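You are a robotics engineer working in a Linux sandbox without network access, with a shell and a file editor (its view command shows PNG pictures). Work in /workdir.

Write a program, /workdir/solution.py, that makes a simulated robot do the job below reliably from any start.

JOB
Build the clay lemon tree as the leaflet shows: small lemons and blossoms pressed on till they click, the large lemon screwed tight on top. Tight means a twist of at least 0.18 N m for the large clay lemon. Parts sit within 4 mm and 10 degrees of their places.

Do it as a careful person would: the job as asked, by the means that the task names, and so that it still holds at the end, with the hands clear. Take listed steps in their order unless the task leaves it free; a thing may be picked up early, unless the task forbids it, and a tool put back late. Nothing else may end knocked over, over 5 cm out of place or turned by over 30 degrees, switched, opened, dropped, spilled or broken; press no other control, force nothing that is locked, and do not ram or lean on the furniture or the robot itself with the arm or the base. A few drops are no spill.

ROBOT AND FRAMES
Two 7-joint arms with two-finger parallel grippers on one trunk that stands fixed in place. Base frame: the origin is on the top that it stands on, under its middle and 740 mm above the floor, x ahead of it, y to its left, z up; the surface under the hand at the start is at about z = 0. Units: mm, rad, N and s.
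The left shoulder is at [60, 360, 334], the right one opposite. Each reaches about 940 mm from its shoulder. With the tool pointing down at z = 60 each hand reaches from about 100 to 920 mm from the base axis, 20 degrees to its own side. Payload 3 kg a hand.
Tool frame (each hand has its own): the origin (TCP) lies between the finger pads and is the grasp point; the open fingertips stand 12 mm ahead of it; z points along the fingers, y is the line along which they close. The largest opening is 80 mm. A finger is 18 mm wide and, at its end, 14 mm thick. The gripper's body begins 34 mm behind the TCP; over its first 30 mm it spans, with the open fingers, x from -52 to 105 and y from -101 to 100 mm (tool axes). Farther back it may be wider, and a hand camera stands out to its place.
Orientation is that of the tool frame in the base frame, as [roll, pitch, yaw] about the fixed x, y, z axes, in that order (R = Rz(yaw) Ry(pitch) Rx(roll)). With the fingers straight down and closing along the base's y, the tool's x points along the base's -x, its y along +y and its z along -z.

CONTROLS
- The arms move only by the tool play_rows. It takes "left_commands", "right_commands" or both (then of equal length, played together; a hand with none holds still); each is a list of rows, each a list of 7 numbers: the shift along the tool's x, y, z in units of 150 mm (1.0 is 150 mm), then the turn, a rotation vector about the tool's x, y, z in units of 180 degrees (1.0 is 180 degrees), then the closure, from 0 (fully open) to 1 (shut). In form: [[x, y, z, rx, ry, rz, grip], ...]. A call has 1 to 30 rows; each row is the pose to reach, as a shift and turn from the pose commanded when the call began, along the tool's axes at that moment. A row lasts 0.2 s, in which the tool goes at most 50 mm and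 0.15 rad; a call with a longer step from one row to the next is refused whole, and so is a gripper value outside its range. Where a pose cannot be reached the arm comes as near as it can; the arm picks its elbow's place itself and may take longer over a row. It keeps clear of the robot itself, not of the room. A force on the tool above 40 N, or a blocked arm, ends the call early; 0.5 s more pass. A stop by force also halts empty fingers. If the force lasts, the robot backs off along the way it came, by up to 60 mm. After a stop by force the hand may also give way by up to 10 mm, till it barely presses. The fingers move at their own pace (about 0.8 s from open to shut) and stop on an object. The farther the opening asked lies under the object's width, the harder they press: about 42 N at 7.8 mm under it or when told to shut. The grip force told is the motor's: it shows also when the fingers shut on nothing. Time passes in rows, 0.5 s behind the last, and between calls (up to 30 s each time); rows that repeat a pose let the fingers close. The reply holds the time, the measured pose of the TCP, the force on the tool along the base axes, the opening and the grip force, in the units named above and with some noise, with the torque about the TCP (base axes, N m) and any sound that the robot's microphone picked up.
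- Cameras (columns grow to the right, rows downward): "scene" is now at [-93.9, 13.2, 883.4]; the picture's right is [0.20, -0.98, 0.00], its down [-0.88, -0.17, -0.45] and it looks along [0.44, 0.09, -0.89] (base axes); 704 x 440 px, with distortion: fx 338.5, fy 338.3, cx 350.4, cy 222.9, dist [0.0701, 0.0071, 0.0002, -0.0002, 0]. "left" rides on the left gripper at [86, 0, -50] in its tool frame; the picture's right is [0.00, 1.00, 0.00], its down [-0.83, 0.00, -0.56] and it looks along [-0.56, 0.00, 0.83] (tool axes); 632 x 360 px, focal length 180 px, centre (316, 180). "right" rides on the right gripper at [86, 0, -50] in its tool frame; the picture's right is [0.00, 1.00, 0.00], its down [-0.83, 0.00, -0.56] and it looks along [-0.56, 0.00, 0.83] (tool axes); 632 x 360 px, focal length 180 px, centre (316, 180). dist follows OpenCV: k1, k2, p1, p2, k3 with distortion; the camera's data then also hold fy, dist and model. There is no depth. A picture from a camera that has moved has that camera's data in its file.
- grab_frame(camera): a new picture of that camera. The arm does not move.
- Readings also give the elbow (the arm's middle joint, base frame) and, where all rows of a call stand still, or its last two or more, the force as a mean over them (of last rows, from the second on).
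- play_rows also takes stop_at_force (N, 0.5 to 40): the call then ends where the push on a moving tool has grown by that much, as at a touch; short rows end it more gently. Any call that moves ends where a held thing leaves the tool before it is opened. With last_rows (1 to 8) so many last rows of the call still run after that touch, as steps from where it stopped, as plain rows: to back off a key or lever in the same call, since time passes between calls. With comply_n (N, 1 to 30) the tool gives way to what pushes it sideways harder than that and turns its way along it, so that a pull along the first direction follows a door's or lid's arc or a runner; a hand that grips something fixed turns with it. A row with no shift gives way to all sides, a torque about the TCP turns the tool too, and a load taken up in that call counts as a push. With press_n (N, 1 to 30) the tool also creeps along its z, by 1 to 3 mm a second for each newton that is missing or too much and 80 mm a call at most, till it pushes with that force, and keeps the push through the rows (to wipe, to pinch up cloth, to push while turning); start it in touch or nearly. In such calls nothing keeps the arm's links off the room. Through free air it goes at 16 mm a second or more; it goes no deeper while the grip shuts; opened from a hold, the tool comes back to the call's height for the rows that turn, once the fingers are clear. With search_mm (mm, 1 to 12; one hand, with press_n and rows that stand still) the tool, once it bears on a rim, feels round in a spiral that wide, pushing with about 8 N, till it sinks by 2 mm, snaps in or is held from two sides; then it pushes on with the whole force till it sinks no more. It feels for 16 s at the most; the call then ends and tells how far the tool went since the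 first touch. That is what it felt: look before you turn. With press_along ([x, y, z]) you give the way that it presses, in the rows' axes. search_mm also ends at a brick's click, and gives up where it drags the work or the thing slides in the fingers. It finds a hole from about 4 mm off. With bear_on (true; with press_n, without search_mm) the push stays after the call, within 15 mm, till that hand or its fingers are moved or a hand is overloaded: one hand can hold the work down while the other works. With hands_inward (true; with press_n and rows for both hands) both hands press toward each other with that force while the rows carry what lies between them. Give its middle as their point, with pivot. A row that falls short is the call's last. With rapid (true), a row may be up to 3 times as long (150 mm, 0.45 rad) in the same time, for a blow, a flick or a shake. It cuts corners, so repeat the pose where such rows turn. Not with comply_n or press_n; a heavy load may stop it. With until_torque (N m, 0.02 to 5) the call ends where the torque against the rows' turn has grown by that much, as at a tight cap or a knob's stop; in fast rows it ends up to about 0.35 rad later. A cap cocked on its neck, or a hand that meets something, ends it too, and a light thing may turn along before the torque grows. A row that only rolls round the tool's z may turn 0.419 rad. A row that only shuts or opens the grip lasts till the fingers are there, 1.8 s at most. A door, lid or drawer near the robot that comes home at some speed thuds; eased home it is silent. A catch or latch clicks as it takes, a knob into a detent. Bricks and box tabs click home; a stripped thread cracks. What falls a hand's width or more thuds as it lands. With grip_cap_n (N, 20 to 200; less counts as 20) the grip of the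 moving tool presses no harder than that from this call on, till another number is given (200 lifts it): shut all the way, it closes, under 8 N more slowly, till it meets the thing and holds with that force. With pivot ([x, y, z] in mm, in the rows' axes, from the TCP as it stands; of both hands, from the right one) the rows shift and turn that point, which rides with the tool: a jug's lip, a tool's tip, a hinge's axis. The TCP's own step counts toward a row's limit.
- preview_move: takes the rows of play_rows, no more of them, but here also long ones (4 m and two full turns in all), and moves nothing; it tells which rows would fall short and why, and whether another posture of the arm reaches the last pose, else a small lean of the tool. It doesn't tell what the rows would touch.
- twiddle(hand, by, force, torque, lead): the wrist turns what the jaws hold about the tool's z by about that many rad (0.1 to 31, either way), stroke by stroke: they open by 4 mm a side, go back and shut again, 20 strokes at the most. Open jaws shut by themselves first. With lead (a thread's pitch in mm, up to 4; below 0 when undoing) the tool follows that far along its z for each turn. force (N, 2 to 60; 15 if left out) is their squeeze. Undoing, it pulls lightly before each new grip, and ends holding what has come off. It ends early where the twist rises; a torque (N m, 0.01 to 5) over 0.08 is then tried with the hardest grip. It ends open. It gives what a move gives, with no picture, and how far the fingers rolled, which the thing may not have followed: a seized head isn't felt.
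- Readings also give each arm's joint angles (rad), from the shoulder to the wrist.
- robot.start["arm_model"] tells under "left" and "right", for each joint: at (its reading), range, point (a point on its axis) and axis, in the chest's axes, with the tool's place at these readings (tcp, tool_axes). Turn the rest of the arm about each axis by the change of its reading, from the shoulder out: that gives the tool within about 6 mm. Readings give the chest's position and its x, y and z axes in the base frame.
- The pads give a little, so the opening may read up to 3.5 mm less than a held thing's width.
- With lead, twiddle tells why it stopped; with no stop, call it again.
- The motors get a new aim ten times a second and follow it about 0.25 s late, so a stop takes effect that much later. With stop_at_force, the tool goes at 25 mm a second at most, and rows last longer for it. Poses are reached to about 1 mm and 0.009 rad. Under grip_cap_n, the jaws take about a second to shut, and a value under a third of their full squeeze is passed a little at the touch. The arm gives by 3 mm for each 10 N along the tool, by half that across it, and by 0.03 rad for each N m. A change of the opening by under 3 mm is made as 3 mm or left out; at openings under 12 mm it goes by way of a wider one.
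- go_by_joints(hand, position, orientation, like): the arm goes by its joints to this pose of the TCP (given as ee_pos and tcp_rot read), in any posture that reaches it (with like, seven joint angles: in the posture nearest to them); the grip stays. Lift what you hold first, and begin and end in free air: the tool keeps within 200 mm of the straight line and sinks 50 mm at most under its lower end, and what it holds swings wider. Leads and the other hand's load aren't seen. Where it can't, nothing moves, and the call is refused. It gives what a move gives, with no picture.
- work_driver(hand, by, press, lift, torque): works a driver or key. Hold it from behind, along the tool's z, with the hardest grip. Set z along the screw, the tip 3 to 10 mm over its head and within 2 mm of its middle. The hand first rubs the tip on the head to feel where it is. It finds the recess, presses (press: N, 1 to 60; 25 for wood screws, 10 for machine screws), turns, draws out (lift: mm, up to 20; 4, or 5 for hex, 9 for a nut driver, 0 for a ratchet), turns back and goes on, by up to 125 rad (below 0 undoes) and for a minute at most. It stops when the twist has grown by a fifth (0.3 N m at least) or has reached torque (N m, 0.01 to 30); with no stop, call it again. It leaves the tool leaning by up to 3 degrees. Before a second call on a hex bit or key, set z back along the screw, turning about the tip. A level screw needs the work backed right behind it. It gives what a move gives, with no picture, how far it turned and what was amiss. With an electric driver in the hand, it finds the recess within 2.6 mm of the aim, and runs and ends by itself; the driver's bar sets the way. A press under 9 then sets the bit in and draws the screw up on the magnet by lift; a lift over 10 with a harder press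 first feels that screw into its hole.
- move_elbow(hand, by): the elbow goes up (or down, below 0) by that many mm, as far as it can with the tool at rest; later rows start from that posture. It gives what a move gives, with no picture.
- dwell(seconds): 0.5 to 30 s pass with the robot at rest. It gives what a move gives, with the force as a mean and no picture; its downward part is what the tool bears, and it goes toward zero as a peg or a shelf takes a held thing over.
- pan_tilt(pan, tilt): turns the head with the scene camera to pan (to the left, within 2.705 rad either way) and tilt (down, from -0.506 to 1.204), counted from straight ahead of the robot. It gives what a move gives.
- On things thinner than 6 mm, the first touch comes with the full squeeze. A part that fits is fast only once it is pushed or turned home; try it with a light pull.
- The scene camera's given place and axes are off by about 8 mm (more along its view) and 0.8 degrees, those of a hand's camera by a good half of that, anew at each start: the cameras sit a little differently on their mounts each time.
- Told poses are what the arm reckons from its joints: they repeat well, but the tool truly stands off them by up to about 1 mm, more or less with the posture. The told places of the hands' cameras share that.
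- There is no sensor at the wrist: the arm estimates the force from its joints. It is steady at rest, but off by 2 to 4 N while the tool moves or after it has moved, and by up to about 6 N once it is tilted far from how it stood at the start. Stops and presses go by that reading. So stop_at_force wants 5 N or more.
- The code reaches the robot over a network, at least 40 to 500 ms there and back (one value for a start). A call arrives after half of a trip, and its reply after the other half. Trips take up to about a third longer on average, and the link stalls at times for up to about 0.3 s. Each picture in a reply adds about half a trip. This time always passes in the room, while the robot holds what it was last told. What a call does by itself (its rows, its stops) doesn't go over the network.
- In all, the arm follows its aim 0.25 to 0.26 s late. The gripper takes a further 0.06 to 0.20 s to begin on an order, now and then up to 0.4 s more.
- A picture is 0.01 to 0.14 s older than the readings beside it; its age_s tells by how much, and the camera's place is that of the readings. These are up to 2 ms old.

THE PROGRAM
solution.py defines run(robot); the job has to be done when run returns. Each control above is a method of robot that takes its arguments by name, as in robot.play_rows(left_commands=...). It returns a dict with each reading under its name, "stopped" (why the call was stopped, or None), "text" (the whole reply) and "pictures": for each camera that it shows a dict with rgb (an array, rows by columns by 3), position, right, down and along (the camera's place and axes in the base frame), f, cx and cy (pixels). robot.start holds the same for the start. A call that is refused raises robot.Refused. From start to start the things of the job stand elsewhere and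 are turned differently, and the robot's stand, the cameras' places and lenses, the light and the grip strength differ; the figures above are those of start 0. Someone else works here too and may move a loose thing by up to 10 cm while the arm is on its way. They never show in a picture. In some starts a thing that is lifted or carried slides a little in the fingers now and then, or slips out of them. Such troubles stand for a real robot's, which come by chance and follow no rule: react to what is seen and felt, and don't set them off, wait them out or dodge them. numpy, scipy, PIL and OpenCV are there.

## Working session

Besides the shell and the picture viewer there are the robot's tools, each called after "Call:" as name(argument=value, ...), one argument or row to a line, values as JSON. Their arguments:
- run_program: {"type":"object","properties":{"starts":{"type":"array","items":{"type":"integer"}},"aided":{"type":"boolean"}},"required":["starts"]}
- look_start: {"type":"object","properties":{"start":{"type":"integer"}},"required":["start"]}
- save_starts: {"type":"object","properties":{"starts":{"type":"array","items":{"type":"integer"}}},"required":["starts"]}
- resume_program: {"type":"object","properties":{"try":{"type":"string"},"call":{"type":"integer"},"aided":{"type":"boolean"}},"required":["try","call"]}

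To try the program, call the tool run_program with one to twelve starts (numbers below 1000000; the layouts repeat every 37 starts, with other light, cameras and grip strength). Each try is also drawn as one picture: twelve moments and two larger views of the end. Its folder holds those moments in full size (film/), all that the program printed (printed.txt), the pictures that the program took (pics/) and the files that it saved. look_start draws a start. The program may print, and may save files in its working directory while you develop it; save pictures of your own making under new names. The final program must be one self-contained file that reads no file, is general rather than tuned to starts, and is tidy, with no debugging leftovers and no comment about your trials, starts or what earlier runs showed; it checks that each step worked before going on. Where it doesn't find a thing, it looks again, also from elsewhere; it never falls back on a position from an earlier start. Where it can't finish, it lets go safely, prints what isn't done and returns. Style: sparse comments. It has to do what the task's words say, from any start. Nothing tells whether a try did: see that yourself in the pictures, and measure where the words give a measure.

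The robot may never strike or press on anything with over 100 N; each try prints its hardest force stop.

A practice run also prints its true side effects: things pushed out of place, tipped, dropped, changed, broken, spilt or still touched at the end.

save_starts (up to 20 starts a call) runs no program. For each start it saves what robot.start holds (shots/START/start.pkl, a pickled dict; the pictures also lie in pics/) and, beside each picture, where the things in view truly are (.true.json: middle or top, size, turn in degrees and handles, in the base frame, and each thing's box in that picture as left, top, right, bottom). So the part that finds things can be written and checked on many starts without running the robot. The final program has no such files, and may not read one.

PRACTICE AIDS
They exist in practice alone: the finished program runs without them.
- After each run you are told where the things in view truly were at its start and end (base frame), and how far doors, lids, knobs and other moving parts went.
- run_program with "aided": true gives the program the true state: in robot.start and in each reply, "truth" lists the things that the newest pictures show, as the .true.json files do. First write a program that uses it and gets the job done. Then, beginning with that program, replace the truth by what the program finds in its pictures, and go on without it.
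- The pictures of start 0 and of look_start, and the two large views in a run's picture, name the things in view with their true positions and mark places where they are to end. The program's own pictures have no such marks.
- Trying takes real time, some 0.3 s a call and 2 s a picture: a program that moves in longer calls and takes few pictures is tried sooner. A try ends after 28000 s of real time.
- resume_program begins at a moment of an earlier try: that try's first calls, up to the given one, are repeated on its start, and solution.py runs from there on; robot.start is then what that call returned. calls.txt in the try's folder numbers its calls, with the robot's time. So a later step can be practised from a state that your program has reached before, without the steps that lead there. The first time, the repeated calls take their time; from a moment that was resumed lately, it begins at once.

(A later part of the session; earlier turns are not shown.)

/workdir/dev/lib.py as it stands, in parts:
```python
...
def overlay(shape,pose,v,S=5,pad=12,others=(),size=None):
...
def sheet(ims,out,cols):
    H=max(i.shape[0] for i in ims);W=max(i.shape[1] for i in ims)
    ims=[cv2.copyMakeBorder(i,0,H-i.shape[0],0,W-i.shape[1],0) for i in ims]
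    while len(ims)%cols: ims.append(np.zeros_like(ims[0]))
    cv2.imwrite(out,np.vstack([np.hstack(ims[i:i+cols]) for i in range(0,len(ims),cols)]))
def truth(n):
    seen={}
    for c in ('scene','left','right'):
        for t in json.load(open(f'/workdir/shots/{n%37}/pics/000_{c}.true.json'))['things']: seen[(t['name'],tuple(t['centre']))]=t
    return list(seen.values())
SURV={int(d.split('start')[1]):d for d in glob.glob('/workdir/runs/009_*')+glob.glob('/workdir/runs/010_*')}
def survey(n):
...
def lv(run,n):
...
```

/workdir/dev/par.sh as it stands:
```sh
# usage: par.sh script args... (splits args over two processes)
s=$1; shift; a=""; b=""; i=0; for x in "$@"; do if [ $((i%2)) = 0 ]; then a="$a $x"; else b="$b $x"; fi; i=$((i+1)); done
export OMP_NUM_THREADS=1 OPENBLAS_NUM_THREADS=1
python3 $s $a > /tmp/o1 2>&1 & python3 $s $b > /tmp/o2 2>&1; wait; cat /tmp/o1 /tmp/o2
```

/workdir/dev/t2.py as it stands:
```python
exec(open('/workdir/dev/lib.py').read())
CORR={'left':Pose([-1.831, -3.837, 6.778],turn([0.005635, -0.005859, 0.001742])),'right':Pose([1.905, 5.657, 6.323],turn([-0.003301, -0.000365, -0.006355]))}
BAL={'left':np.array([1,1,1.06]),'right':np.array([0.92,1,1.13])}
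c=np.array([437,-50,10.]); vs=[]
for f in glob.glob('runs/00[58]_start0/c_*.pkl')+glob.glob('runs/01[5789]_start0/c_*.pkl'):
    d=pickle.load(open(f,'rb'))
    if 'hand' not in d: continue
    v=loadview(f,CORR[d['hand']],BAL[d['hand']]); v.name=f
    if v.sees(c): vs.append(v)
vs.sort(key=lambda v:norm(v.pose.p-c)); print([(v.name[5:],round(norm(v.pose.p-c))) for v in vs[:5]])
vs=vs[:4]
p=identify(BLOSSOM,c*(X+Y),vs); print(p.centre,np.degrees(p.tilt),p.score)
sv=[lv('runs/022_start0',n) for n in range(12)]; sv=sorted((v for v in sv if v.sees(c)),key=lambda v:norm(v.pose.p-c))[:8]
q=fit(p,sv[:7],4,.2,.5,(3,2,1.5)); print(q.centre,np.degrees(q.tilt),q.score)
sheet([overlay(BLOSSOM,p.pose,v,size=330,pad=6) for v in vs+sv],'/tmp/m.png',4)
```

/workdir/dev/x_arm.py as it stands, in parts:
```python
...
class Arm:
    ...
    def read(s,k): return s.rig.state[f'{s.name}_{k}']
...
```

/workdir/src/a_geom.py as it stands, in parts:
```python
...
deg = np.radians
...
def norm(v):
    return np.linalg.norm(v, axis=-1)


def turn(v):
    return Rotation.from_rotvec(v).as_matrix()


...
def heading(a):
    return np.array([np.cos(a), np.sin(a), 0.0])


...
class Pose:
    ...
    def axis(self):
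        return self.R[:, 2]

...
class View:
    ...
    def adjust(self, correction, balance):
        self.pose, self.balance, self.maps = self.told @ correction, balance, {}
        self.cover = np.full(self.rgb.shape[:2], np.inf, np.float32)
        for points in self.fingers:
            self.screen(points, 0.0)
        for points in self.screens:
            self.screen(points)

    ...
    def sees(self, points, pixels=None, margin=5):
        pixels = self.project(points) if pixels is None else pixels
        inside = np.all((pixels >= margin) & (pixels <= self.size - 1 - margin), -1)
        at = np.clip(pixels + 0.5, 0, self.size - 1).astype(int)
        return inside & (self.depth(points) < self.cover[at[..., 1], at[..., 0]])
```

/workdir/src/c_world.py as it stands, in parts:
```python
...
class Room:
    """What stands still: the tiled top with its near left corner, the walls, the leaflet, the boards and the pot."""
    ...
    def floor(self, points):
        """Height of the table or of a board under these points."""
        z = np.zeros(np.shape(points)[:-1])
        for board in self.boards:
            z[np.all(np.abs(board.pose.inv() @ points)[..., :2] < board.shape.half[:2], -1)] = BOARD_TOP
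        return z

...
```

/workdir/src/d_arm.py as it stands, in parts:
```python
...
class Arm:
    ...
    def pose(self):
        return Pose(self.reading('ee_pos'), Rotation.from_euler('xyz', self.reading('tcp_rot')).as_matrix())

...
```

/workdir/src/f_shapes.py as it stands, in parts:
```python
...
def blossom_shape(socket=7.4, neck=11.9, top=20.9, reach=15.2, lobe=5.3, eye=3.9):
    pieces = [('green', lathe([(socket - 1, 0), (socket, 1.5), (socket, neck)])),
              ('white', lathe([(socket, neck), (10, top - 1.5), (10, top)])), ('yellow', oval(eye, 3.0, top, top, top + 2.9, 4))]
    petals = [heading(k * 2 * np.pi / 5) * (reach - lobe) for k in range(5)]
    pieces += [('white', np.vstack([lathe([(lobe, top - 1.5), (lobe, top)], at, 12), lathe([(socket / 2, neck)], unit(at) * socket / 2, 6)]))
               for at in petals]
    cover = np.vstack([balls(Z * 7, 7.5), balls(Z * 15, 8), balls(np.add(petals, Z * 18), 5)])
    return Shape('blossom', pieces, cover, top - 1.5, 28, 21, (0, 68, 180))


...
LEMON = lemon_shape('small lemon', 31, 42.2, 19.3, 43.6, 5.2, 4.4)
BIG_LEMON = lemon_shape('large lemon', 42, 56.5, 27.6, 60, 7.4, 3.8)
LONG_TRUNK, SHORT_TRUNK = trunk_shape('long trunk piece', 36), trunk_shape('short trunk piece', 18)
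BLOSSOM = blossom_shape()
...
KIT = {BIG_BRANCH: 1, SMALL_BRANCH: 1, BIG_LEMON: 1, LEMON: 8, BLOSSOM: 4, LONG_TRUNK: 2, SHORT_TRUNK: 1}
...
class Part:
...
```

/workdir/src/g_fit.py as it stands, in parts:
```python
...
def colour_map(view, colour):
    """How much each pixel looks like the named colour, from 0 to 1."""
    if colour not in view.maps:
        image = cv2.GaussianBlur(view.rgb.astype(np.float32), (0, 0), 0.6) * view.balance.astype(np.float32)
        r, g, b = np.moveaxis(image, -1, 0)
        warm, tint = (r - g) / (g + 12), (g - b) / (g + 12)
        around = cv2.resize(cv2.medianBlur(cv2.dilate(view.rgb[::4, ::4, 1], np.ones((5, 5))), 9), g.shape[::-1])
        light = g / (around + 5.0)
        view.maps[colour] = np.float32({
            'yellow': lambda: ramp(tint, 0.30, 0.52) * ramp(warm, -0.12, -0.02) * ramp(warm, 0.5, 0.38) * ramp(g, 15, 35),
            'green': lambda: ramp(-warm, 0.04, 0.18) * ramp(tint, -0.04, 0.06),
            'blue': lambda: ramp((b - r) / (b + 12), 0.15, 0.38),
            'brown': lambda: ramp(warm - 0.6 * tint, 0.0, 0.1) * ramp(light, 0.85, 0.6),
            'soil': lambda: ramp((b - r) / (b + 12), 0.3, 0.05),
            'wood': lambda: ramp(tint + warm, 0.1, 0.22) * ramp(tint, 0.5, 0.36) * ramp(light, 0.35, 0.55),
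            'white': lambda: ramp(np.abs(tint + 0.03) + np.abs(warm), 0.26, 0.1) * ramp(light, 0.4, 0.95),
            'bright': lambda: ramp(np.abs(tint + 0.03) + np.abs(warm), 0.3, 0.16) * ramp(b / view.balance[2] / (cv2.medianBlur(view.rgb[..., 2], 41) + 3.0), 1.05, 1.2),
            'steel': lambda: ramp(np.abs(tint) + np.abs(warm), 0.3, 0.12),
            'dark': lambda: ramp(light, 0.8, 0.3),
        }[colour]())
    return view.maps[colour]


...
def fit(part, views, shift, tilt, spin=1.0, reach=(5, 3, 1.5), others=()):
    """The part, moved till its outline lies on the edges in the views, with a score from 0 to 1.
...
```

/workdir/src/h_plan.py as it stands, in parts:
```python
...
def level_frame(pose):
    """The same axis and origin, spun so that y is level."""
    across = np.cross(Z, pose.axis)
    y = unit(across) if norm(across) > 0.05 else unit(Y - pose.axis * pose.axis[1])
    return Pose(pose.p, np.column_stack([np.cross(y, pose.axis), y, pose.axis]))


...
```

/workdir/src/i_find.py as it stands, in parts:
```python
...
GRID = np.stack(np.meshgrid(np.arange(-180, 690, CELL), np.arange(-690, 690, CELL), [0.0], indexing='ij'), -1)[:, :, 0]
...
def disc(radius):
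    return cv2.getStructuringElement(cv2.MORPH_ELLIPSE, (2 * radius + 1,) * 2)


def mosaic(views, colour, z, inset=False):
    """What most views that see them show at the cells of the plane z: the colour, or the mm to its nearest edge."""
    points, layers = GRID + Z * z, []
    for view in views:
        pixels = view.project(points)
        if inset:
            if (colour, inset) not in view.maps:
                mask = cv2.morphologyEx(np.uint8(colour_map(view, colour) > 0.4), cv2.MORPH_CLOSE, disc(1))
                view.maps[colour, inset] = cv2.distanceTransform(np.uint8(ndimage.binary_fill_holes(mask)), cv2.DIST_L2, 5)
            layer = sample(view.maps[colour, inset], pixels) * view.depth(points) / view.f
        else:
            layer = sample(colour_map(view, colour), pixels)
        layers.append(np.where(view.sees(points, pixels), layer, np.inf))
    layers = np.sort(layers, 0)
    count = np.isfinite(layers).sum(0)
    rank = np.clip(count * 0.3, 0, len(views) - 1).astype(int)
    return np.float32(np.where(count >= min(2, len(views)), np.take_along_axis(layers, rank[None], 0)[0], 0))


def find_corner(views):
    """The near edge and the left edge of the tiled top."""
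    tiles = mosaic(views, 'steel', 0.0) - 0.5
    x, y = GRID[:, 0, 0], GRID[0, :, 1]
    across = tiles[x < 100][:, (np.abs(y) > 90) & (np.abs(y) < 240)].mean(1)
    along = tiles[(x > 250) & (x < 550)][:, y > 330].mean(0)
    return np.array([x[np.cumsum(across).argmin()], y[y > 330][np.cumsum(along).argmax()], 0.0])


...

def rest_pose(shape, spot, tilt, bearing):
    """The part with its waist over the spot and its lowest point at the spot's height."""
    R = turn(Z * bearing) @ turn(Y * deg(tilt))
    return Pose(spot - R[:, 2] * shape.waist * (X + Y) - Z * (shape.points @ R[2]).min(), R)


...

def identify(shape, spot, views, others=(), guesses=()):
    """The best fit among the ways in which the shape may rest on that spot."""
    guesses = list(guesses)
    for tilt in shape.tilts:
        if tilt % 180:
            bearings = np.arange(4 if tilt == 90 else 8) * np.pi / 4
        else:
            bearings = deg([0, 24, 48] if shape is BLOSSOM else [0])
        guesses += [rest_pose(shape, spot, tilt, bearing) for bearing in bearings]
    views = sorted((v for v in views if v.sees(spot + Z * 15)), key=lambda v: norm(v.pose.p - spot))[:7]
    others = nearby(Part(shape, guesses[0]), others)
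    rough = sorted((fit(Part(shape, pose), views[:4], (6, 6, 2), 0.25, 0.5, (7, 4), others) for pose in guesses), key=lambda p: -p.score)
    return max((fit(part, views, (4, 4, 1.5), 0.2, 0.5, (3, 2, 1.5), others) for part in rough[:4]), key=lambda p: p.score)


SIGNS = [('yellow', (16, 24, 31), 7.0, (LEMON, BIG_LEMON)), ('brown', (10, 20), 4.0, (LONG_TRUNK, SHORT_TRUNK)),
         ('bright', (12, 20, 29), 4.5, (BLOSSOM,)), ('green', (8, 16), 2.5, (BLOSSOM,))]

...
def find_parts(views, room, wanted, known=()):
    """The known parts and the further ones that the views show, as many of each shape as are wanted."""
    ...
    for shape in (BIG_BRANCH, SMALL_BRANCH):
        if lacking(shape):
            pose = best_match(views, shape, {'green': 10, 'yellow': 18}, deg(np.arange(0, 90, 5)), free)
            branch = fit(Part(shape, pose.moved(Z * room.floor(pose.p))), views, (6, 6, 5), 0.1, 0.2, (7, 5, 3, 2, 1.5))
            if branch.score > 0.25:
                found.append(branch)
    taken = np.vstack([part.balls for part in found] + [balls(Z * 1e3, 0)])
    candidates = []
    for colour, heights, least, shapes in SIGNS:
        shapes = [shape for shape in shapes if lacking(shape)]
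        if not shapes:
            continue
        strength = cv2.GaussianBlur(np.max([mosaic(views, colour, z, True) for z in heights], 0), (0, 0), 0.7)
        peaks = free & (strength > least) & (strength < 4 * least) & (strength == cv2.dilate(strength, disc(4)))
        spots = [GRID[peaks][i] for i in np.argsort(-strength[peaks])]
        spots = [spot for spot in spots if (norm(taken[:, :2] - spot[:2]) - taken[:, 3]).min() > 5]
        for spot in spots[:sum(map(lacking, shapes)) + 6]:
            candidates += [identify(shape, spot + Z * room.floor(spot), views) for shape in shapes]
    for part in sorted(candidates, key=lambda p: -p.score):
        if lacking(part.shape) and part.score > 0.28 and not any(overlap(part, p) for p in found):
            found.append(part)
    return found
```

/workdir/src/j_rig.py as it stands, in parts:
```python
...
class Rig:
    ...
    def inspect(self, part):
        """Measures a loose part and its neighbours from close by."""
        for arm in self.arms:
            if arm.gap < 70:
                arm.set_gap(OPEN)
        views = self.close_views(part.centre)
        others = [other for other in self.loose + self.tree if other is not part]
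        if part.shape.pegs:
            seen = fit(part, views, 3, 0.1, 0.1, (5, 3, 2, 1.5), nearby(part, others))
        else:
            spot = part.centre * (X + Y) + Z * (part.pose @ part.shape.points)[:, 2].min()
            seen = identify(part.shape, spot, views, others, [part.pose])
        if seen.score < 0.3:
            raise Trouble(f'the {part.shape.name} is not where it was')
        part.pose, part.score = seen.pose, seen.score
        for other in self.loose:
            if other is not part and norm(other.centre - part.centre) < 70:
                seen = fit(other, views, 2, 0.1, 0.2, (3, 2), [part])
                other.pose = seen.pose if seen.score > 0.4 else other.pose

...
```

View /workdir/start0/pics/000_scene.png

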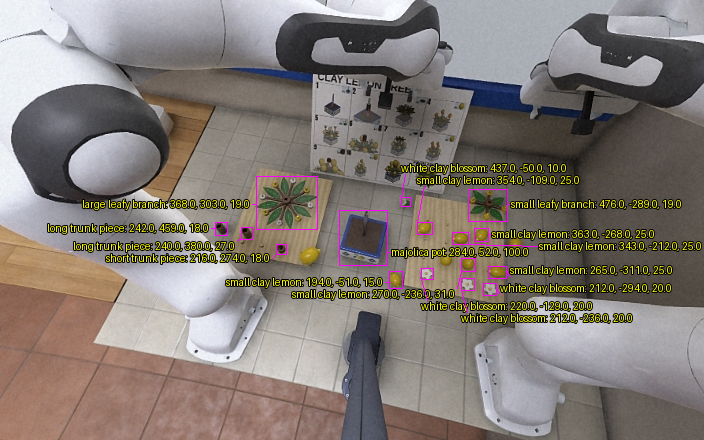

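```bash
cd /workdir && cat dev/e4r.py | head -30; ls /tmp/m.png; python3 dev/t2.py; grep -n "" runs/022_start0/log.txt | sed -n 1,110p | cut -c1-200
```

```text
def run(robot):
    g=Rig(robot); L,R=g.left,g.right; log=[]; rnd=np.random.default_rng(1)
    tr=pickle.load(open('/workdir/dev/truth25.pkl','rb')) if 0 else TR
    g.room.window=np.array([690.,-560]); g.room.pot=Pose(POTP)
    g.extra=balls([(x,y,20) for x in range(260,520,30) for y in range(-440,330,30)]+[(321,361,20)],35)
    for a in (L,R): a.line(Pose([400,a.side*max(200,abs(a.pose.p[1])),420],DOWN))
    for a,n in ((R,70),(L,25)):
      park(a.other); done=0
      for _ in range(3000):
        if done>=n: break
        b=rnd.uniform(-25,50); h=heading(deg(b)); t=T(np.array([60,360,rnd.uniform(35,60)])+h*rnd.uniform(190,230),rnd.uniform(-180,180),rnd.uniform(-25,45))
        end=t.moved(-h*130)
        if a.hand_gaps(t.p[None],t.R[None],40,g.obstacles())[0]<8 or g.room.hand_gaps(end.p[None],end.R[None],40,g.obstacles())[0]<8: continue
        (q,),(c,)=a.postures([[t]],g.obstacles())
        if c>3.5: continue
        if a.gap>45: a.set_gap(40)
        try: a.travel(t,q)
        except Trouble as e: log.append(('refused',a.name,q,a.other.q,str(e))); continue
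        done+=1; txt=robot.preview_move(**{a.name+'_commands':a.rows(end,step=10)})['text']
        r=a.line(end,step=10,stop_at_force=10); log.append(('probe',a.name,a.q,a.other.q,txt,r['stopped'],norm(a.pose.p-end.p)))
        a.line(t,step=30)
    pickle.dump(log,open('log.pkl','wb')); print(len(log))
TR=None
POTP=(416.0,-24.0,0)
/tmp/m.png
[('018_start0/c_f1_on.pkl', 277), ('018_start0/c_f1_near.pkl', 289), ('018_start0/c_f1_done.pkl', 303), ('008_start0/c_sb0.pkl', 309), ('019_start0/c_t2_on.pkl', 318)]
[438.73811535 -51.16794689  23.26055742] 15.670276318780774 0.22715459099520036
[439.71160723 -49.36491461  21.29665481] 19.644572783391684 0.13635136118959157
1:   7 . pan_tilt r {'pan': 0.0, 'tilt': 1.15} (332.9 -359.8 657.7) F (-0 -1 0) gap 79.9
2:  11 look r 0
3:  14 look r 1
4:  17 look r 2
5:  20 look r 3
6:  23 look r 4
7:  26 look r 5
8:  31 look l 6
9:  34 look l 7
10:  40 look l 8
11:  44 look l 9
12:  47 look l 10
13:  50 look l 11
14:  50 > survey
15:  50 fit locate_pot pot(284.6 52.7 -0.3) t0 h-108 y-3.8 s0.71 d (3.2 3.6 -0.3) ray -0.2 rot (0.1 -0.0 0.3)
16:  54 look l 12
17:  57 look l 13
18:  60 look l 14
19:  63 look l 15
20:  68 look r 16
21:  71 look r 17
22:  74 look r 18
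23:  77 look r 19
24:  80 look r 20
25:  83 look r 21
26:  87 look r 22
27:  90 look r 23
28:  93 look r 24
29:  96 look r 25
30: 102 look l 26
31: 105 look l 27
32: 109 look l 28
33: 112 look l 29
34: 115 look l 30
35: 119 look l 31
36: 122 look l 32
37: 125 look l 33
38: 129 look l 34
39: 134 look r 35
40: 137 look r 36
41: 138 . go_by_joints r  (249.0 -98.2 284.9) F (-1 -1 0) gap 79.9 the right upper arm leant on something, up to 43 N stopped (right hand): the arm was blocked (upper arm on something outside); the co
42: 141 look r 37
43: 141 < survey (-102.0 651.0 0.0) pot(284.6 52.7 -0.3) t0 h-108 y-3.8 s0.71 ['(-1.6 -4.4 7.1)', '(2.2 5.5 6.3)']
44: 141     large branch(368.5 303.4 9.1) t1 h141 y-0.0 s0.67
45: 141     small branch(474.4 -289.2 8.1) t9 h-0 y83.7 s0.69
46: 141     small lemon(269.8 -177.1 9.7) t1 h-83 y3.8 s0.88
47: 141     small lemon(349.0 -233.0 21.5) t82 h106 y154.4 s0.88
48: 141     small lemon(270.3 -235.7 8.9) t1 h-70 y2.1 s0.87
49: 141     small lemon(369.1 -125.6 22.3) t84 h130 y113.8 s0.84
50: 141     small lemon(382.1 -279.9 22.2) t85 h147 y-177.8 s0.83
51: 141     large lemon(189.8 210.7 29.0) t88 h-51 y17.4 s0.83
52: 141     small lemon(267.9 -332.9 20.7) t82 h98 y115.5 s0.82
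53: 141     small lemon(345.5 -358.7 20.6) t104 h-16 y164.7 s0.77
54: 141     small lemon(174.7 -59.7 16.5) t95 h26 y-149.8 s0.74
55: 141     long trunk piece(240.3 380.7 9.3) t1 h-137 y4.7 s0.73
56: 141     short trunk piece(216.9 274.5 9.4) t3 h-104 y9.1 s0.65
57: 141     long trunk piece(242.2 459.8 -0.9) t10 h92 y-2.1 s0.63
58: 141     blossom(211.4 -294.2 9.7) t3 h25 y35.9 s0.59
59: 141     blossom(211.4 -235.7 10.1) t3 h-8 y34.9 s0.57
60: 141     blossom(219.6 -127.4 10.8) t5 h-51 y-7.3 s0.55
61: 141     blossom(433.1 -58.7 22.9) t162 h-57 y-131.0 s0.34
62: 141     board(328.6 303.5 -0.1) t0 h90 y0.2 s0.56
63: 141     board(328.2 -206.6 -0.1) t0 h-116 y-0.1 s0.61
64: 141 > add long trunk piece 1
65: 141  > inspect long trunk piece(240.3 380.7 9.3) t1 h-137 y4.7 s0.73
66: 141  > approach opt[right c0.8 (269 365 94) z(-0.37 0.21 -0.91) x(-0.8 0.5 0.4) g80]
67: 145  look r 38
68: 145  > approach opt[right c5.9 (262 366 143) z(0.00 0.00 -1.00) x(0.9 -0.5 0.0) g80]
69: 150  look r 39
70: 150  < inspect long trunk piece(241.3 379.7 11.1) t2 h152 y-0.3 s0.77
71: 150  > plan_transfer long trunk piece(241.3 379.7 11.1) t2 h152 y-0.3 s0.77
72: 150  < plan_transfer opt[right c2.8 (241 380 29) z(-0.19 0.11 -0.98) x(0.8 -0.5 -0.2) g38 lean-15] 1.5s
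73: 150  > pick long trunk piece(241.3 379.7 11.1) t2 h152 y-0.3 s0.77 opt[right c2.8 (241 380 29) z(-0.19 0.11 -0.98) x(0.8 -0.5 -0.2) g38 lean-15]
74: 151   > approach opt[right c2.8 (241 380 29) z(-0.19 0.11 -0.98) x(0.8 -0.5 -0.2) g38 lean-15]
75: 155   look r 40
76: 155   fit pick long trunk piece(241.4 379.5 10.7) t2 h150 y0.6 s0.68 d (0.2 -0.2 -0.4) ray 0.1 rot (0.1 0.4 0.6)
77: 156   . play_rows r {'stop_at_force': 8} (240.8 379.5 29.5) F (1 -1 1) gap 37.9
78: 157   . play_rows r {'grip_cap_n': 25} (241.1 379.5 29.7) F (1 -1 1) gap 22.0
79: 158   . play_rows r {'stop_at_force': 25} (240.6 379.6 78.2) F (1 -0 -1) gap 22.0
80: 158  > slide_on right
81: 158   > line_up right
82: 158    > approach opt[right c1.0 (284 52 187) z(0.23 0.11 -0.97) x(-0.9 -0.4 -0.3) g31 lean-14]
83: 163    look r 41
84: 163    fit check_hold long trunk piece(285.1 52.9 223.6) t2 h22 y-126.3 s0.64 d (1.5 0.8 -0.9) ray 1.9 rot (-0.7 2.2 -2.6)
85: 163    fit check_tree pot(284.3 52.5 -0.3) t0 h-120 y-3.8 s0.73 d (-0.3 -0.2 -0.0) ray -0.1 rot (0.0 -0.0 0.0)
86: 163   > insert right
87: 164    . play_rows r {'stop_at_force': 10} (283.3 52.3 224.9) F (0 0 2) gap 22.0
88: 165    . play_rows r {'stop_at_force': 6} (282.6 50.9 202.2) F (0 -0 0) gap 22.0 stopped in row 8 (right hand): the force on the tool changed by as much as was asked; the commanded pose now lies o
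89: 166    . play_rows r {'press_n': 9, 'search_mm': 4} (283.1 51.5 164.3) F (0 -1 2) gap 22.0 the right tool went since the first touch: [0.4, 0.3, -17.3] stopped in row 2 (right hand): it sank and b
90: 166   < insert True 7.9s
91: 168  > confirm right
92: 170   look r 42
93: 170   fit check_tree pot(284.3 52.3 -0.3) t0 h-120 y-3.7 s0.70 d (-0.0 -0.2 0.0) ray -0.0 rot (0.0 -0.0 0.0)
94: 170   fit confirm long trunk piece(284.3 51.2 59.4) t6 h116 y-126.8 s0.33 d (-0.8 0.6 -0.3) ray 0.1 rot (-5.4 -2.7 -0.3)
95: 170 > clear_around_pot
96: 170  > inspect large lemon(189.8 210.7 29.0) t88 h-51 y17.4 s0.83
97: 171  > approach opt[right c0.1 (209 190 104) z(0.00 0.00 -1.00) x(-1.0 0.0 0.0) g80]
98: 176  look r 43
99: 176  > approach opt[right c0.2 (205 190 104) z(0.00 0.00 -1.00) x(0.5 -0.9 0.0) g80]
100: 180  look r 44
101: 180  < inspect large lemon(189.0 209.5 29.3) t86 h-50 y-84.8 s0.74
102: 180  > shift large lemon(189.0 209.5 29.3) t86 h-50 y-84.8 s0.74
103: 180   > plan_transfer large lemon(189.0 209.5 29.3) t86 h-50 y-84.8 s0.74
104: 180   < plan_transfer opt[right c7.6 (207 188 31) z(0.05 -0.05 -1.00) x(0.6 -0.8 0.1) g58 lean90] 1.6s
105: 180   > pick large lemon(189.0 209.5 29.3) t86 h-50 y-84.8 s0.74 opt[right c7.6 (207 188 31) z(0.05 -0.05 -1.00) x(0.6 -0.8 0.1) g58 lean90]
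106: 181    > approach opt[right c7.6 (207 188 31) z(0.05 -0.05 -1.00) x(0.6 -0.8 0.1) g58 lean90]
107: 185    look r 45
108: 185    fit pick large lemon(189.2 209.2 29.0) t86 h-50 y-44.5 s0.80 d (0.3 -0.2 -0.2) ray -0.1 rot (-0.0 -0.5 0.2)
109: 186    . play_rows r {'stop_at_force': 8} (206.8 188.4 30.9) F (-0 0 2) gap 58.0
110: 187    . play_rows r {'grip_cap_n': 25} (207.3 188.3 31.0) F (-0 1 1) gap 41.2
```

```bash
cd /workdir && grep -n "" runs/022_start0/log.txt | sed -n 111,150p | grep -v "look" | cut -c1-200; cat runs/022_start0/printed.txt | head -20
```

```text
111: 188    . play_rows r {'stop_at_force': 25} (206.2 188.6 81.0) F (1 -0 -1) gap 41.2
112: 188   > put_down right
113: 188    > approach opt[right c6.7 (450 -405 21) z(0.01 0.01 -1.00) x(-0.7 -0.7 -0.0) g50 lean89]
115: 193    fit check_hold large lemon(469.1 -385.7 69.6) t88 h-135 y-157.0 s0.34 d (-0.1 -0.3 -0.4) ray -0.0 rot (-1.1 2.2 -0.0)
116: 194    . play_rows r {'stop_at_force': 6} (449.6 -405.8 21.8) F (0 -0 1) gap 41.2 stopped in row 11 (right hand): the force on the tool changed by as much as was asked; the commanded pose now lie
117: 196  > inspect small lemon(174.7 -59.7 16.5) t95 h26 y-149.8 s0.74
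118: 197  > approach opt[left c1.7 (192 -53 89) z(0.00 0.00 -1.00) x(0.0 1.0 0.0) g80]
120: 203  > approach opt[left c0.6 (191 -50 89) z(0.00 0.00 -1.00) x(0.5 -0.9 0.0) g80]
121: 203  ! approach Trouble('no free way for the left arm')
122: 203  > approach opt[left c0.6 (192 -49 89) z(0.00 0.00 -1.00) x(-0.0 -1.0 0.0) g80]
124: 208  < inspect small lemon(175.3 -59.5 19.4) t103 h24 y-138.5 s0.62
125: 208  > shift small lemon(175.3 -59.5 19.4) t103 h24 y-138.5 s0.62
126: 208   > plan_transfer small lemon(175.3 -59.5 19.4) t103 h24 y-138.5 s0.62
127: 208   < plan_transfer NOTHING 0.4s
128: 208  ! shift Trouble('the small lemon cannot be reached')
129: 208 ! clear_around_pot Trouble('the small lemon cannot be reached')
130: 208 > recover
131: 208  > survey
144: 252  fit locate_pot pot(284.6 52.7 -0.2) t0 h-108 y-3.8 s0.69 d (0.3 0.4 0.1) ray 0.1 rot (-0.0 0.0 -0.0)
Trying again: the small lemon cannot be reached
Trying again: the small lemon cannot be reached
Trying again: the small lemon cannot be reached
Trying again: the small lemon cannot be reached
Trying again: the small lemon cannot be reached
Trying again: the small lemon cannot be reached
Not finished (too many tries failed). Still to do: large branch, small lemon, small lemon, small lemon, small lemon, blossom, blossom, blossom, blossom, long trunk piece, small branch, small lemon, small lemon, small lemon, small lemon, short trunk piece, large lemon
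real 863 cpu 116 calls 910 looks 242 ['the right upper arm leant on something, up to 43 N stopped (right hand): the arm was blocked (upper ', 'the right upper arm leant on something, up to 182 N stopped (right hand): the arm was blocked (upper', 'the right forearm leant on something, up to 72 N stopped (right hand): the arm was blocked; the comm']
```

View /tmp/m.png

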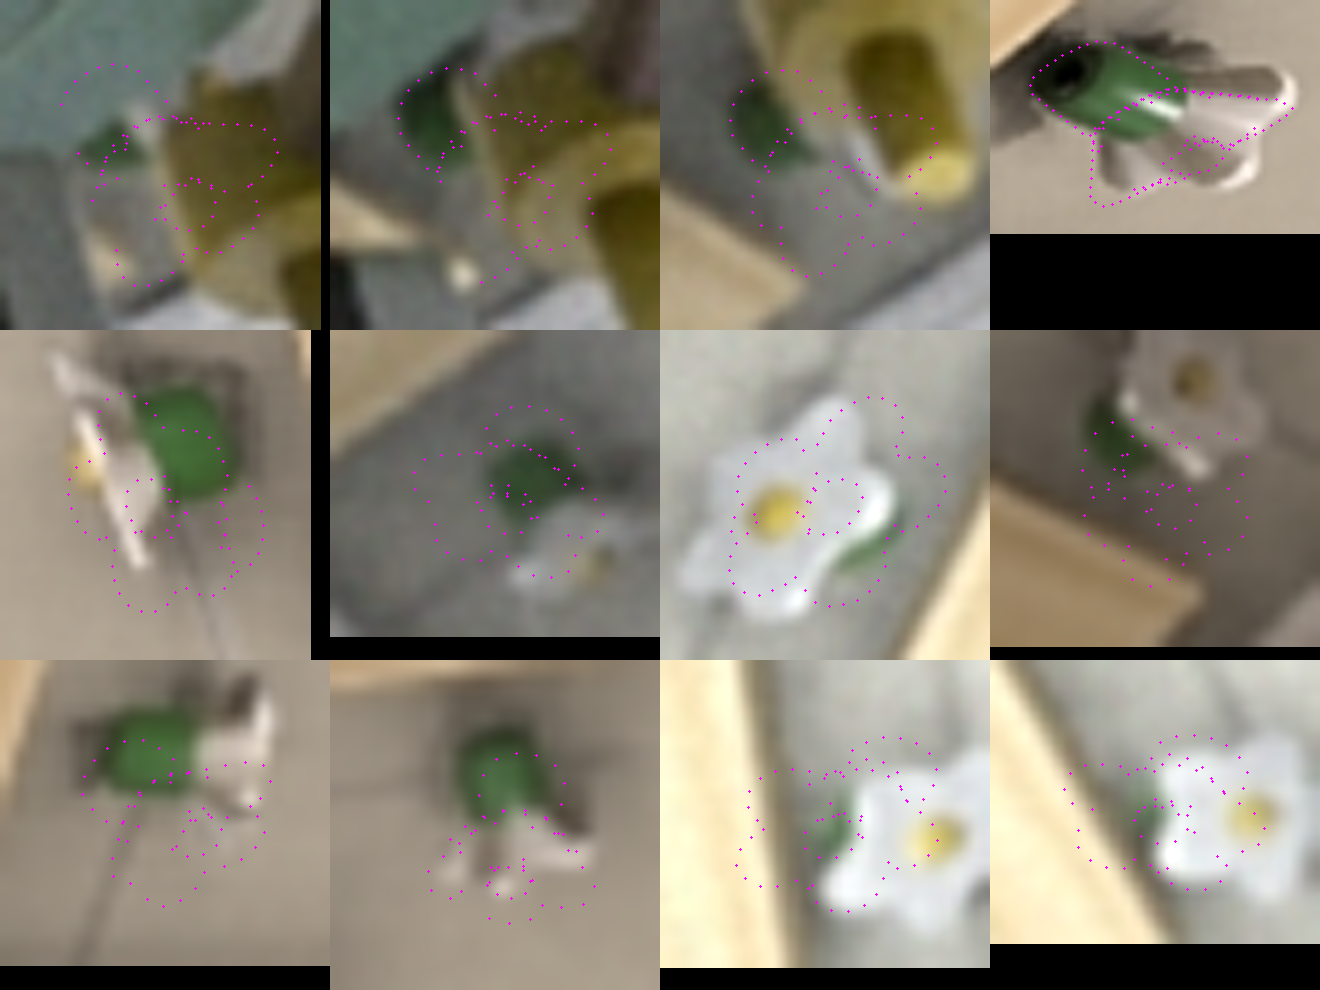

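```bash
cd /workdir && cat > dev/t2.py <<'EOF'
exec(open('/workdir/dev/lib.py').read())
c=np.array([437,-50,10.])
sv=[lv('runs/022_start0',n) for n in range(38)]; sv=sorted((v for v in sv if v.sees(c)),key=lambda v:norm(v.pose.p-c))
print([round(norm(v.pose.p-c)) for v in sv])
best=[]
for h in range(0,360,30):
  for sp in (0,24,48):
    R=turn(Z*deg(h))@turn(Y*deg(69))@turn(Z*deg(sp)); p=Part(BLOSSOM,Pose(c-R[:,2]*10.5,R))
    best.append(fit(p,sv[:12],2,.1,.5,(5,3,2,1.5)))
best.sort(key=lambda p:-p.score)
for p in best[:5]: print(p.pose@(Z*10.5),np.degrees(p.tilt).round(),np.degrees(np.arctan2(*p.pose.axis[1::-1])).round(),round(p.score,2))
p=best[0]; pickle.dump((p.pose.p,p.pose.R),open('/tmp/bl.pkl','wb'))
print(level_frame(p.pose).R.T@p.pose.R)
sheet([overlay(BLOSSOM,p.pose,v,size=330,pad=5) for v in sv[:12]],'/tmp/m.png',4)
EOF
python3 dev/t2.py
```

```text
[339, 347, 352, 361, 370, 375, 376, 389, 391, 400, 403, 414, 417, 424, 447, 461, 466, 469, 477, 490, 501, 504, 546, 581, 587]
[437.15477937 -49.85651512  11.2912259 ] 69.0 94.0 0.44
[437.35056186 -49.82858274  11.12426557] 69.0 94.0 0.44
[437.21533091 -49.87684236  11.23673618] 69.0 94.0 0.44
[437.20037301 -49.27311514  11.2711605 ] 66.0 99.0 0.42
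[436.99841395 -49.18376405  11.54676218] 67.0 100.0 0.39
[[ 7.59329366e-01 -6.50706473e-01  1.87594107e-17]
 [ 6.50706473e-01  7.59329366e-01 -4.29918646e-18]
 [ 5.14223811e-17  3.39069372e-17  1.00000000e+00]]
```

View /tmp/m.png

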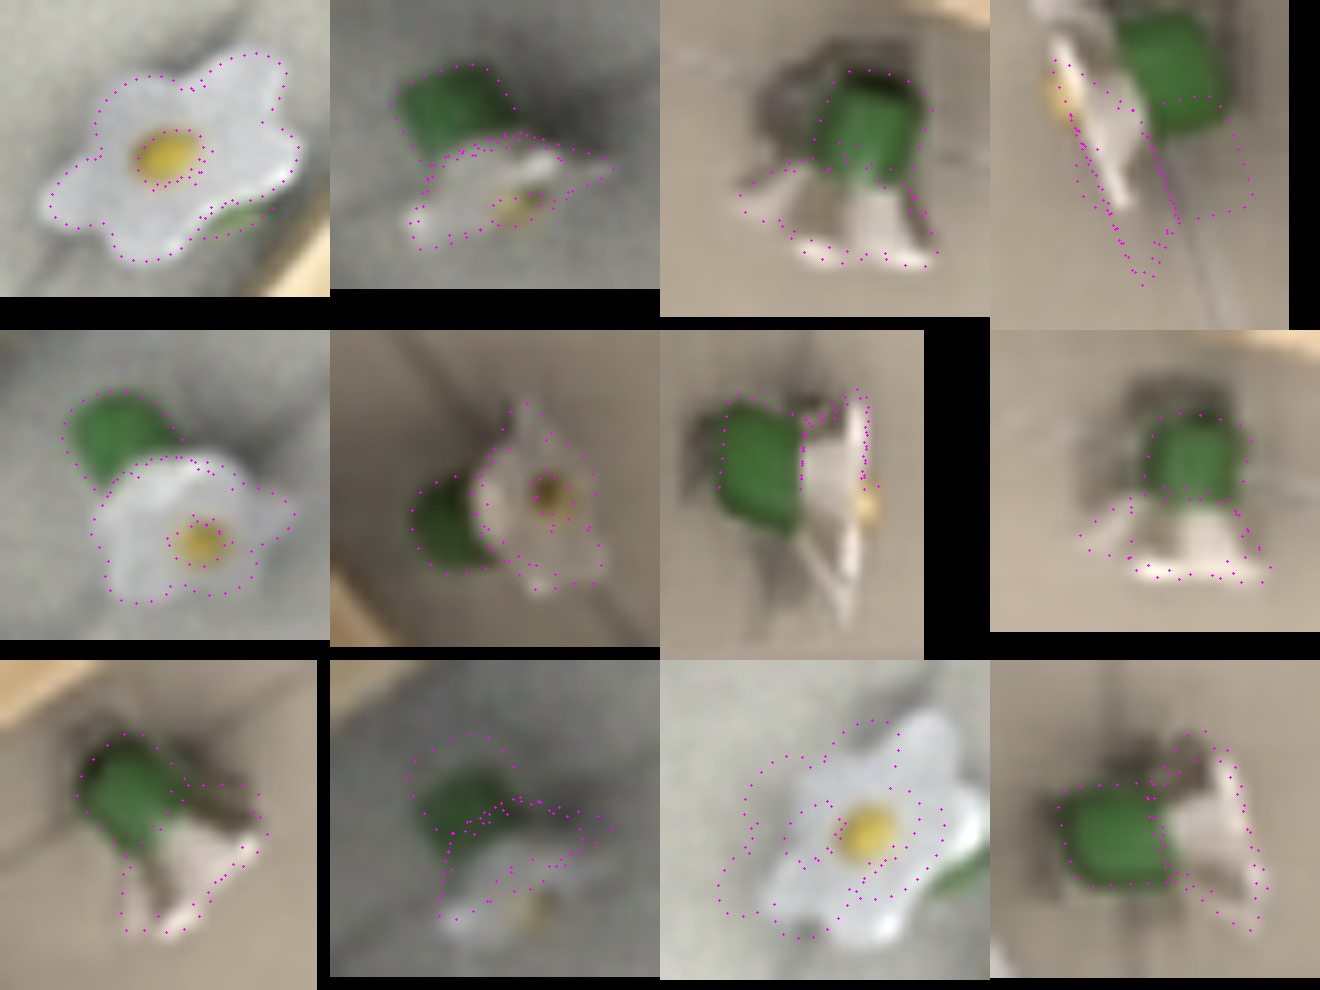

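```bash
cd /workdir && python3 - <<'EOF'
import re
def sub(f,a,b,n=1):
    s=open(f).read(); assert s.count(a)>=1,(f,a); open(f,'w').write(s.replace(a,b) if n==0 else s.replace(a,b,n))
sub('src/f_shapes.py',"heading(k * 2 * np.pi / 5) * (reach - lobe)","heading((k + 0.5) * 2 * np.pi / 5) * (reach - lobe)")
sub('src/i_find.py','''def rest_pose(shape, spot, tilt, bearing):
    """The part with its waist over the spot and its lowest point at the spot's height."""
    R = turn(Z * bearing) @ turn(Y * deg(tilt))
    return Pose(spot - R[:, 2] * shape.waist * (X + Y) - Z * (shape.points @ R[2]).min(), R)
''','''def rest_pose(shape, spot, tilt, bearing, share=0.5):
    """The part with that share of its height over the spot and its lowest point at the spot's height."""
    R = turn(Z * bearing) @ turn(Y * deg(tilt))
    return Pose(spot - R[:, 2] * shape.height * share * (X + Y) - Z * (shape.points @ R[2]).min(), R)
''')
sub('src/i_find.py',"def identify(shape, spot, views, others=(), guesses=()):","def identify(shape, spot, views, others=(), guesses=(), share=0.47):")
sub('src/i_find.py',"rest_pose(shape, spot, tilt, bearing) for bearing in bearings]","rest_pose(shape, spot, tilt, bearing, share) for bearing in bearings]")
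sub('src/i_find.py','''SIGNS = [('yellow', (16, 24, 31), 7.0, (LEMON, BIG_LEMON)), ('brown', (10, 20), 4.0, (LONG_TRUNK, SHORT_TRUNK)),
         ('bright', (12, 20, 29), 4.5, (BLOSSOM,)), ('green', (8, 16), 2.5, (BLOSSOM,))]''','''SIGNS = [('yellow', (16, 24, 31), 7.0, (LEMON, BIG_LEMON), 0.45), ('brown', (10, 20), 4.0, (LONG_TRUNK, SHORT_TRUNK), 0.5),
         ('bright', (12, 20, 29), 4.5, (BLOSSOM,), 0.9), ('green', (8, 16), 2.5, (BLOSSOM,), 0.25)]''')
sub('src/i_find.py',"for colour, heights, least, shapes in SIGNS:","for colour, heights, least, shapes, share in SIGNS:")
sub('src/i_find.py',"room.floor(spot), views) for shape","room.floor(spot), views, share=share) for shape")
sub('src/j_rig.py',"spot = part.centre * (X + Y) + Z *","spot = part.pose @ (Z * part.shape.height / 2) * (X + Y) + Z *")
EOF
cat >> dev/lib.py <<'EOF'
def lsurvey(run,ids,last):
    ref={}
    for n in last: v=lv(run,n); ref[v.d['hand']]=v.d
    vs=[lv(run,n) for n in ids]
    for v in vs: r=ref[v.d['hand']]; v.adjust(Pose(*r['corr']),r['bal'])
    return vs
EOF
cat > dev/t2.py <<'EOF'
exec(open('/workdir/dev/lib.py').read())
run='runs/022_start0'; ref=lv(run,40); room=Room(); room.corner=ref.d['corner']; room.pot=ref.parts['pot'][0]; room.boards=ref.parts['board']
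for ids in (range(12),range(12,22),range(22,30),range(30,38)):
    vs=lsurvey(run,ids,(12,16)); ps=find_parts(vs,room,{s:(4 if s is BLOSSOM else 0) for s in KIT},[p for p in ref.parts['loose'] if p.shape is not BLOSSOM])
    print([((p.pose@(Z*10.5)).round().tolist(),round(np.degrees(p.tilt)),round(p.score,2)) for p in ps if p.shape is BLOSSOM])
EOF
cat > /tmp/fix.py <<'EOF'
EOF
python3 dev/t2.py; sh dev/par.sh dev/t_find.py 15 32 1 27
```

```text
[([212.0, -294.0, 20.0], 2, 0.6), ([212.0, -236.0, 20.0], 3, 0.58), ([220.0, -128.0, 21.0], 4, 0.57)]
[([220.0, -128.0, 21.0], 1, 0.58), ([212.0, -236.0, 21.0], 2, 0.57), ([212.0, -294.0, 20.0], 1, 0.56)]
[([212.0, -236.0, 20.0], 1, 0.55), ([212.0, -294.0, 20.0], 1, 0.54), ([220.0, -128.0, 20.0], 2, 0.46)]
[([438.0, -50.0, 12.0], 68, 0.57), ([212.0, -294.0, 20.0], 2, 0.56), ([212.0, -236.0, 20.0], 2, 0.53), ([220.0, -129.0, 21.0], 2, 0.53)]
15 [-102.  648.    0.] scene pot [-2.  2.  0.] 0.76 pot [ 0.6 -0.7] -0.4 0.75 boards [(328.1, 303.0, 0.2, 0.51), (328.6, -207.3, 0.1, 0.59)] 1.8
   18 found 18 cands 8.7 s; best rejected []
    small lemon [ 200. -311.   24.] err [ 2.9  3.8 -0.8] tilt 89 84 0.79
    short trunk piece [269. 435.  10.] err [-0.3 -0.2 -3.2] tilt 18 28 0.72
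1 [-102.  648.    0.] scene pot [-17.   7.   1.] 0.71 pot [-0.2  0.1] 0.2 0.74 boards [(327.9, 293.6, -0.9, 0.64), (327.6, -207.1, 0.1, 0.58)] 1.7
   18 found 18 cands 8.6 s; best rejected []
32 [-102.  651.    0.] scene pot [6. 1. 1.] 0.76 pot [ 0.4 -0.5] -0.0 0.72 boards [(328.2, 303.3, 0.1, 0.73), (328.4, -207.1, 0.0, 0.57)] 1.8
   18 found 18 cands 9.2 s; best rejected []
27 [-102.  648.    0.] scene pot [0. 6. 1.] 0.76 pot [ 1.1 -0.4] -0.4 0.74 boards [(328.3, 303.2, 0.2, 0.57), (328.4, -208.5, -0.1, 0.48)] 1.8
   18 found 18 cands 9.0 s; best rejected []
    small branch [ 482. -269.   17.] err [ 1.3 -1.4 -1.3] tilt 8 8 0.65
    small lemon [ 340. -234.   23.] err [ 0.2 -1.1 -2.1] tilt 87 84 0.76
    small lemon [437. -93.  23.] err [ 1.1 -1.  -1.8] tilt 83 84 0.73
    blossom [ 318. -129.   20.] err [ 1.   0.2 -0.1] tilt 9 0 0.43
```

```bash
cd /workdir && python3 - <<'EOF'
def sub(f,a,b):
    s=open(f).read(); assert s.count(a)==1,(f,a); open(f,'w').write(s.replace(a,b))
sub('src/g_fit.py',"            'steel':","            'bloom': lambda: np.maximum(colour_map(view, 'green'), colour_map(view, 'bright')),\n            'steel':")
EOF
cat > dev/t3.py <<'EOF'
exec(open('/workdir/dev/lib.py').read())
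run='runs/022_start0'
src=open('src/i_find.py').read(); 
def show(vs,c,name):
    out=[]
    for rank in (0.3,0.5,0.7):
        exec(src[src.index('def mosaic'):src.index('def find_corner')].replace('count * 0.3',f'count * {rank}'),globals())
        for col,hs in (('green',(8,16)),('bright',(12,20,29)),('bloom',(10,19,28))):
            s=cv2.GaussianBlur(np.max([mosaic(vs,col,z,True) for z in hs],0),(0,0),.7)
            near=norm(GRID[...,:2]-c[:2])<14; m=s[near].max()
            ok=(GRID[...,0]>100)&(GRID[...,0]<560)&(np.abs(GRID[...,1])<500)
            out.append(f'{col[:3]} {m:.1f}/{((s>m*.8)&(s==cv2.dilate(s,disc(4)))&ok).sum()}')
        out.append('|')
    print(name,sum(v.sees(c) for v in vs),*out)
for ids in (range(12),range(12,22),range(22,30),range(30,38)): show(lsurvey(run,ids,(12,16)),np.array([437,-50,10.]),0)
for n in SURV:
    for t in truth(n):
        if 'bloss' in t['name'] and t['tilt']>20: show(survey(n),np.array(t['centre']),(n,t['tilt']))
EOF
python3 dev/t3.py
```

```text
0 9 gre 1.1/17 bri 1.4/19 blo 3.8/33 | gre 3.1/15 bri 2.0/24 blo 4.7/31 | gre 5.4/13 bri 3.3/25 blo 6.4/30 |
0 7 gre 2.3/15 bri 1.6/18 blo 3.3/32 | gre 3.6/13 bri 1.9/33 blo 5.6/35 | gre 5.7/13 bri 2.8/33 blo 6.2/34 |
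0 6 gre 0.0/16 bri 1.2/22 blo 2.9/33 | gre 4.1/13 bri 2.5/29 blo 4.8/38 | gre 6.1/15 bri 3.4/38 blo 6.4/51 |
0 3 gre 5.0/15 bri 1.7/18 blo 5.4/24 | gre 6.4/14 bri 5.2/19 blo 6.8/29 | gre 6.9/14 bri 5.9/21 blo 7.2/38 |
(32, 180) 8 gre 5.4/14 bri 0.1/26 blo 5.2/30 | gre 6.2/13 bri 1.2/23 blo 6.3/25 | gre 6.5/13 bri 1.7/39 blo 7.0/26 |
(15, 69) 9 gre 4.9/15 bri 0.3/20 blo 5.5/30 | gre 5.7/13 bri 1.2/24 blo 5.8/28 | gre 6.1/13 bri 1.8/36 blo 6.2/28 |
```

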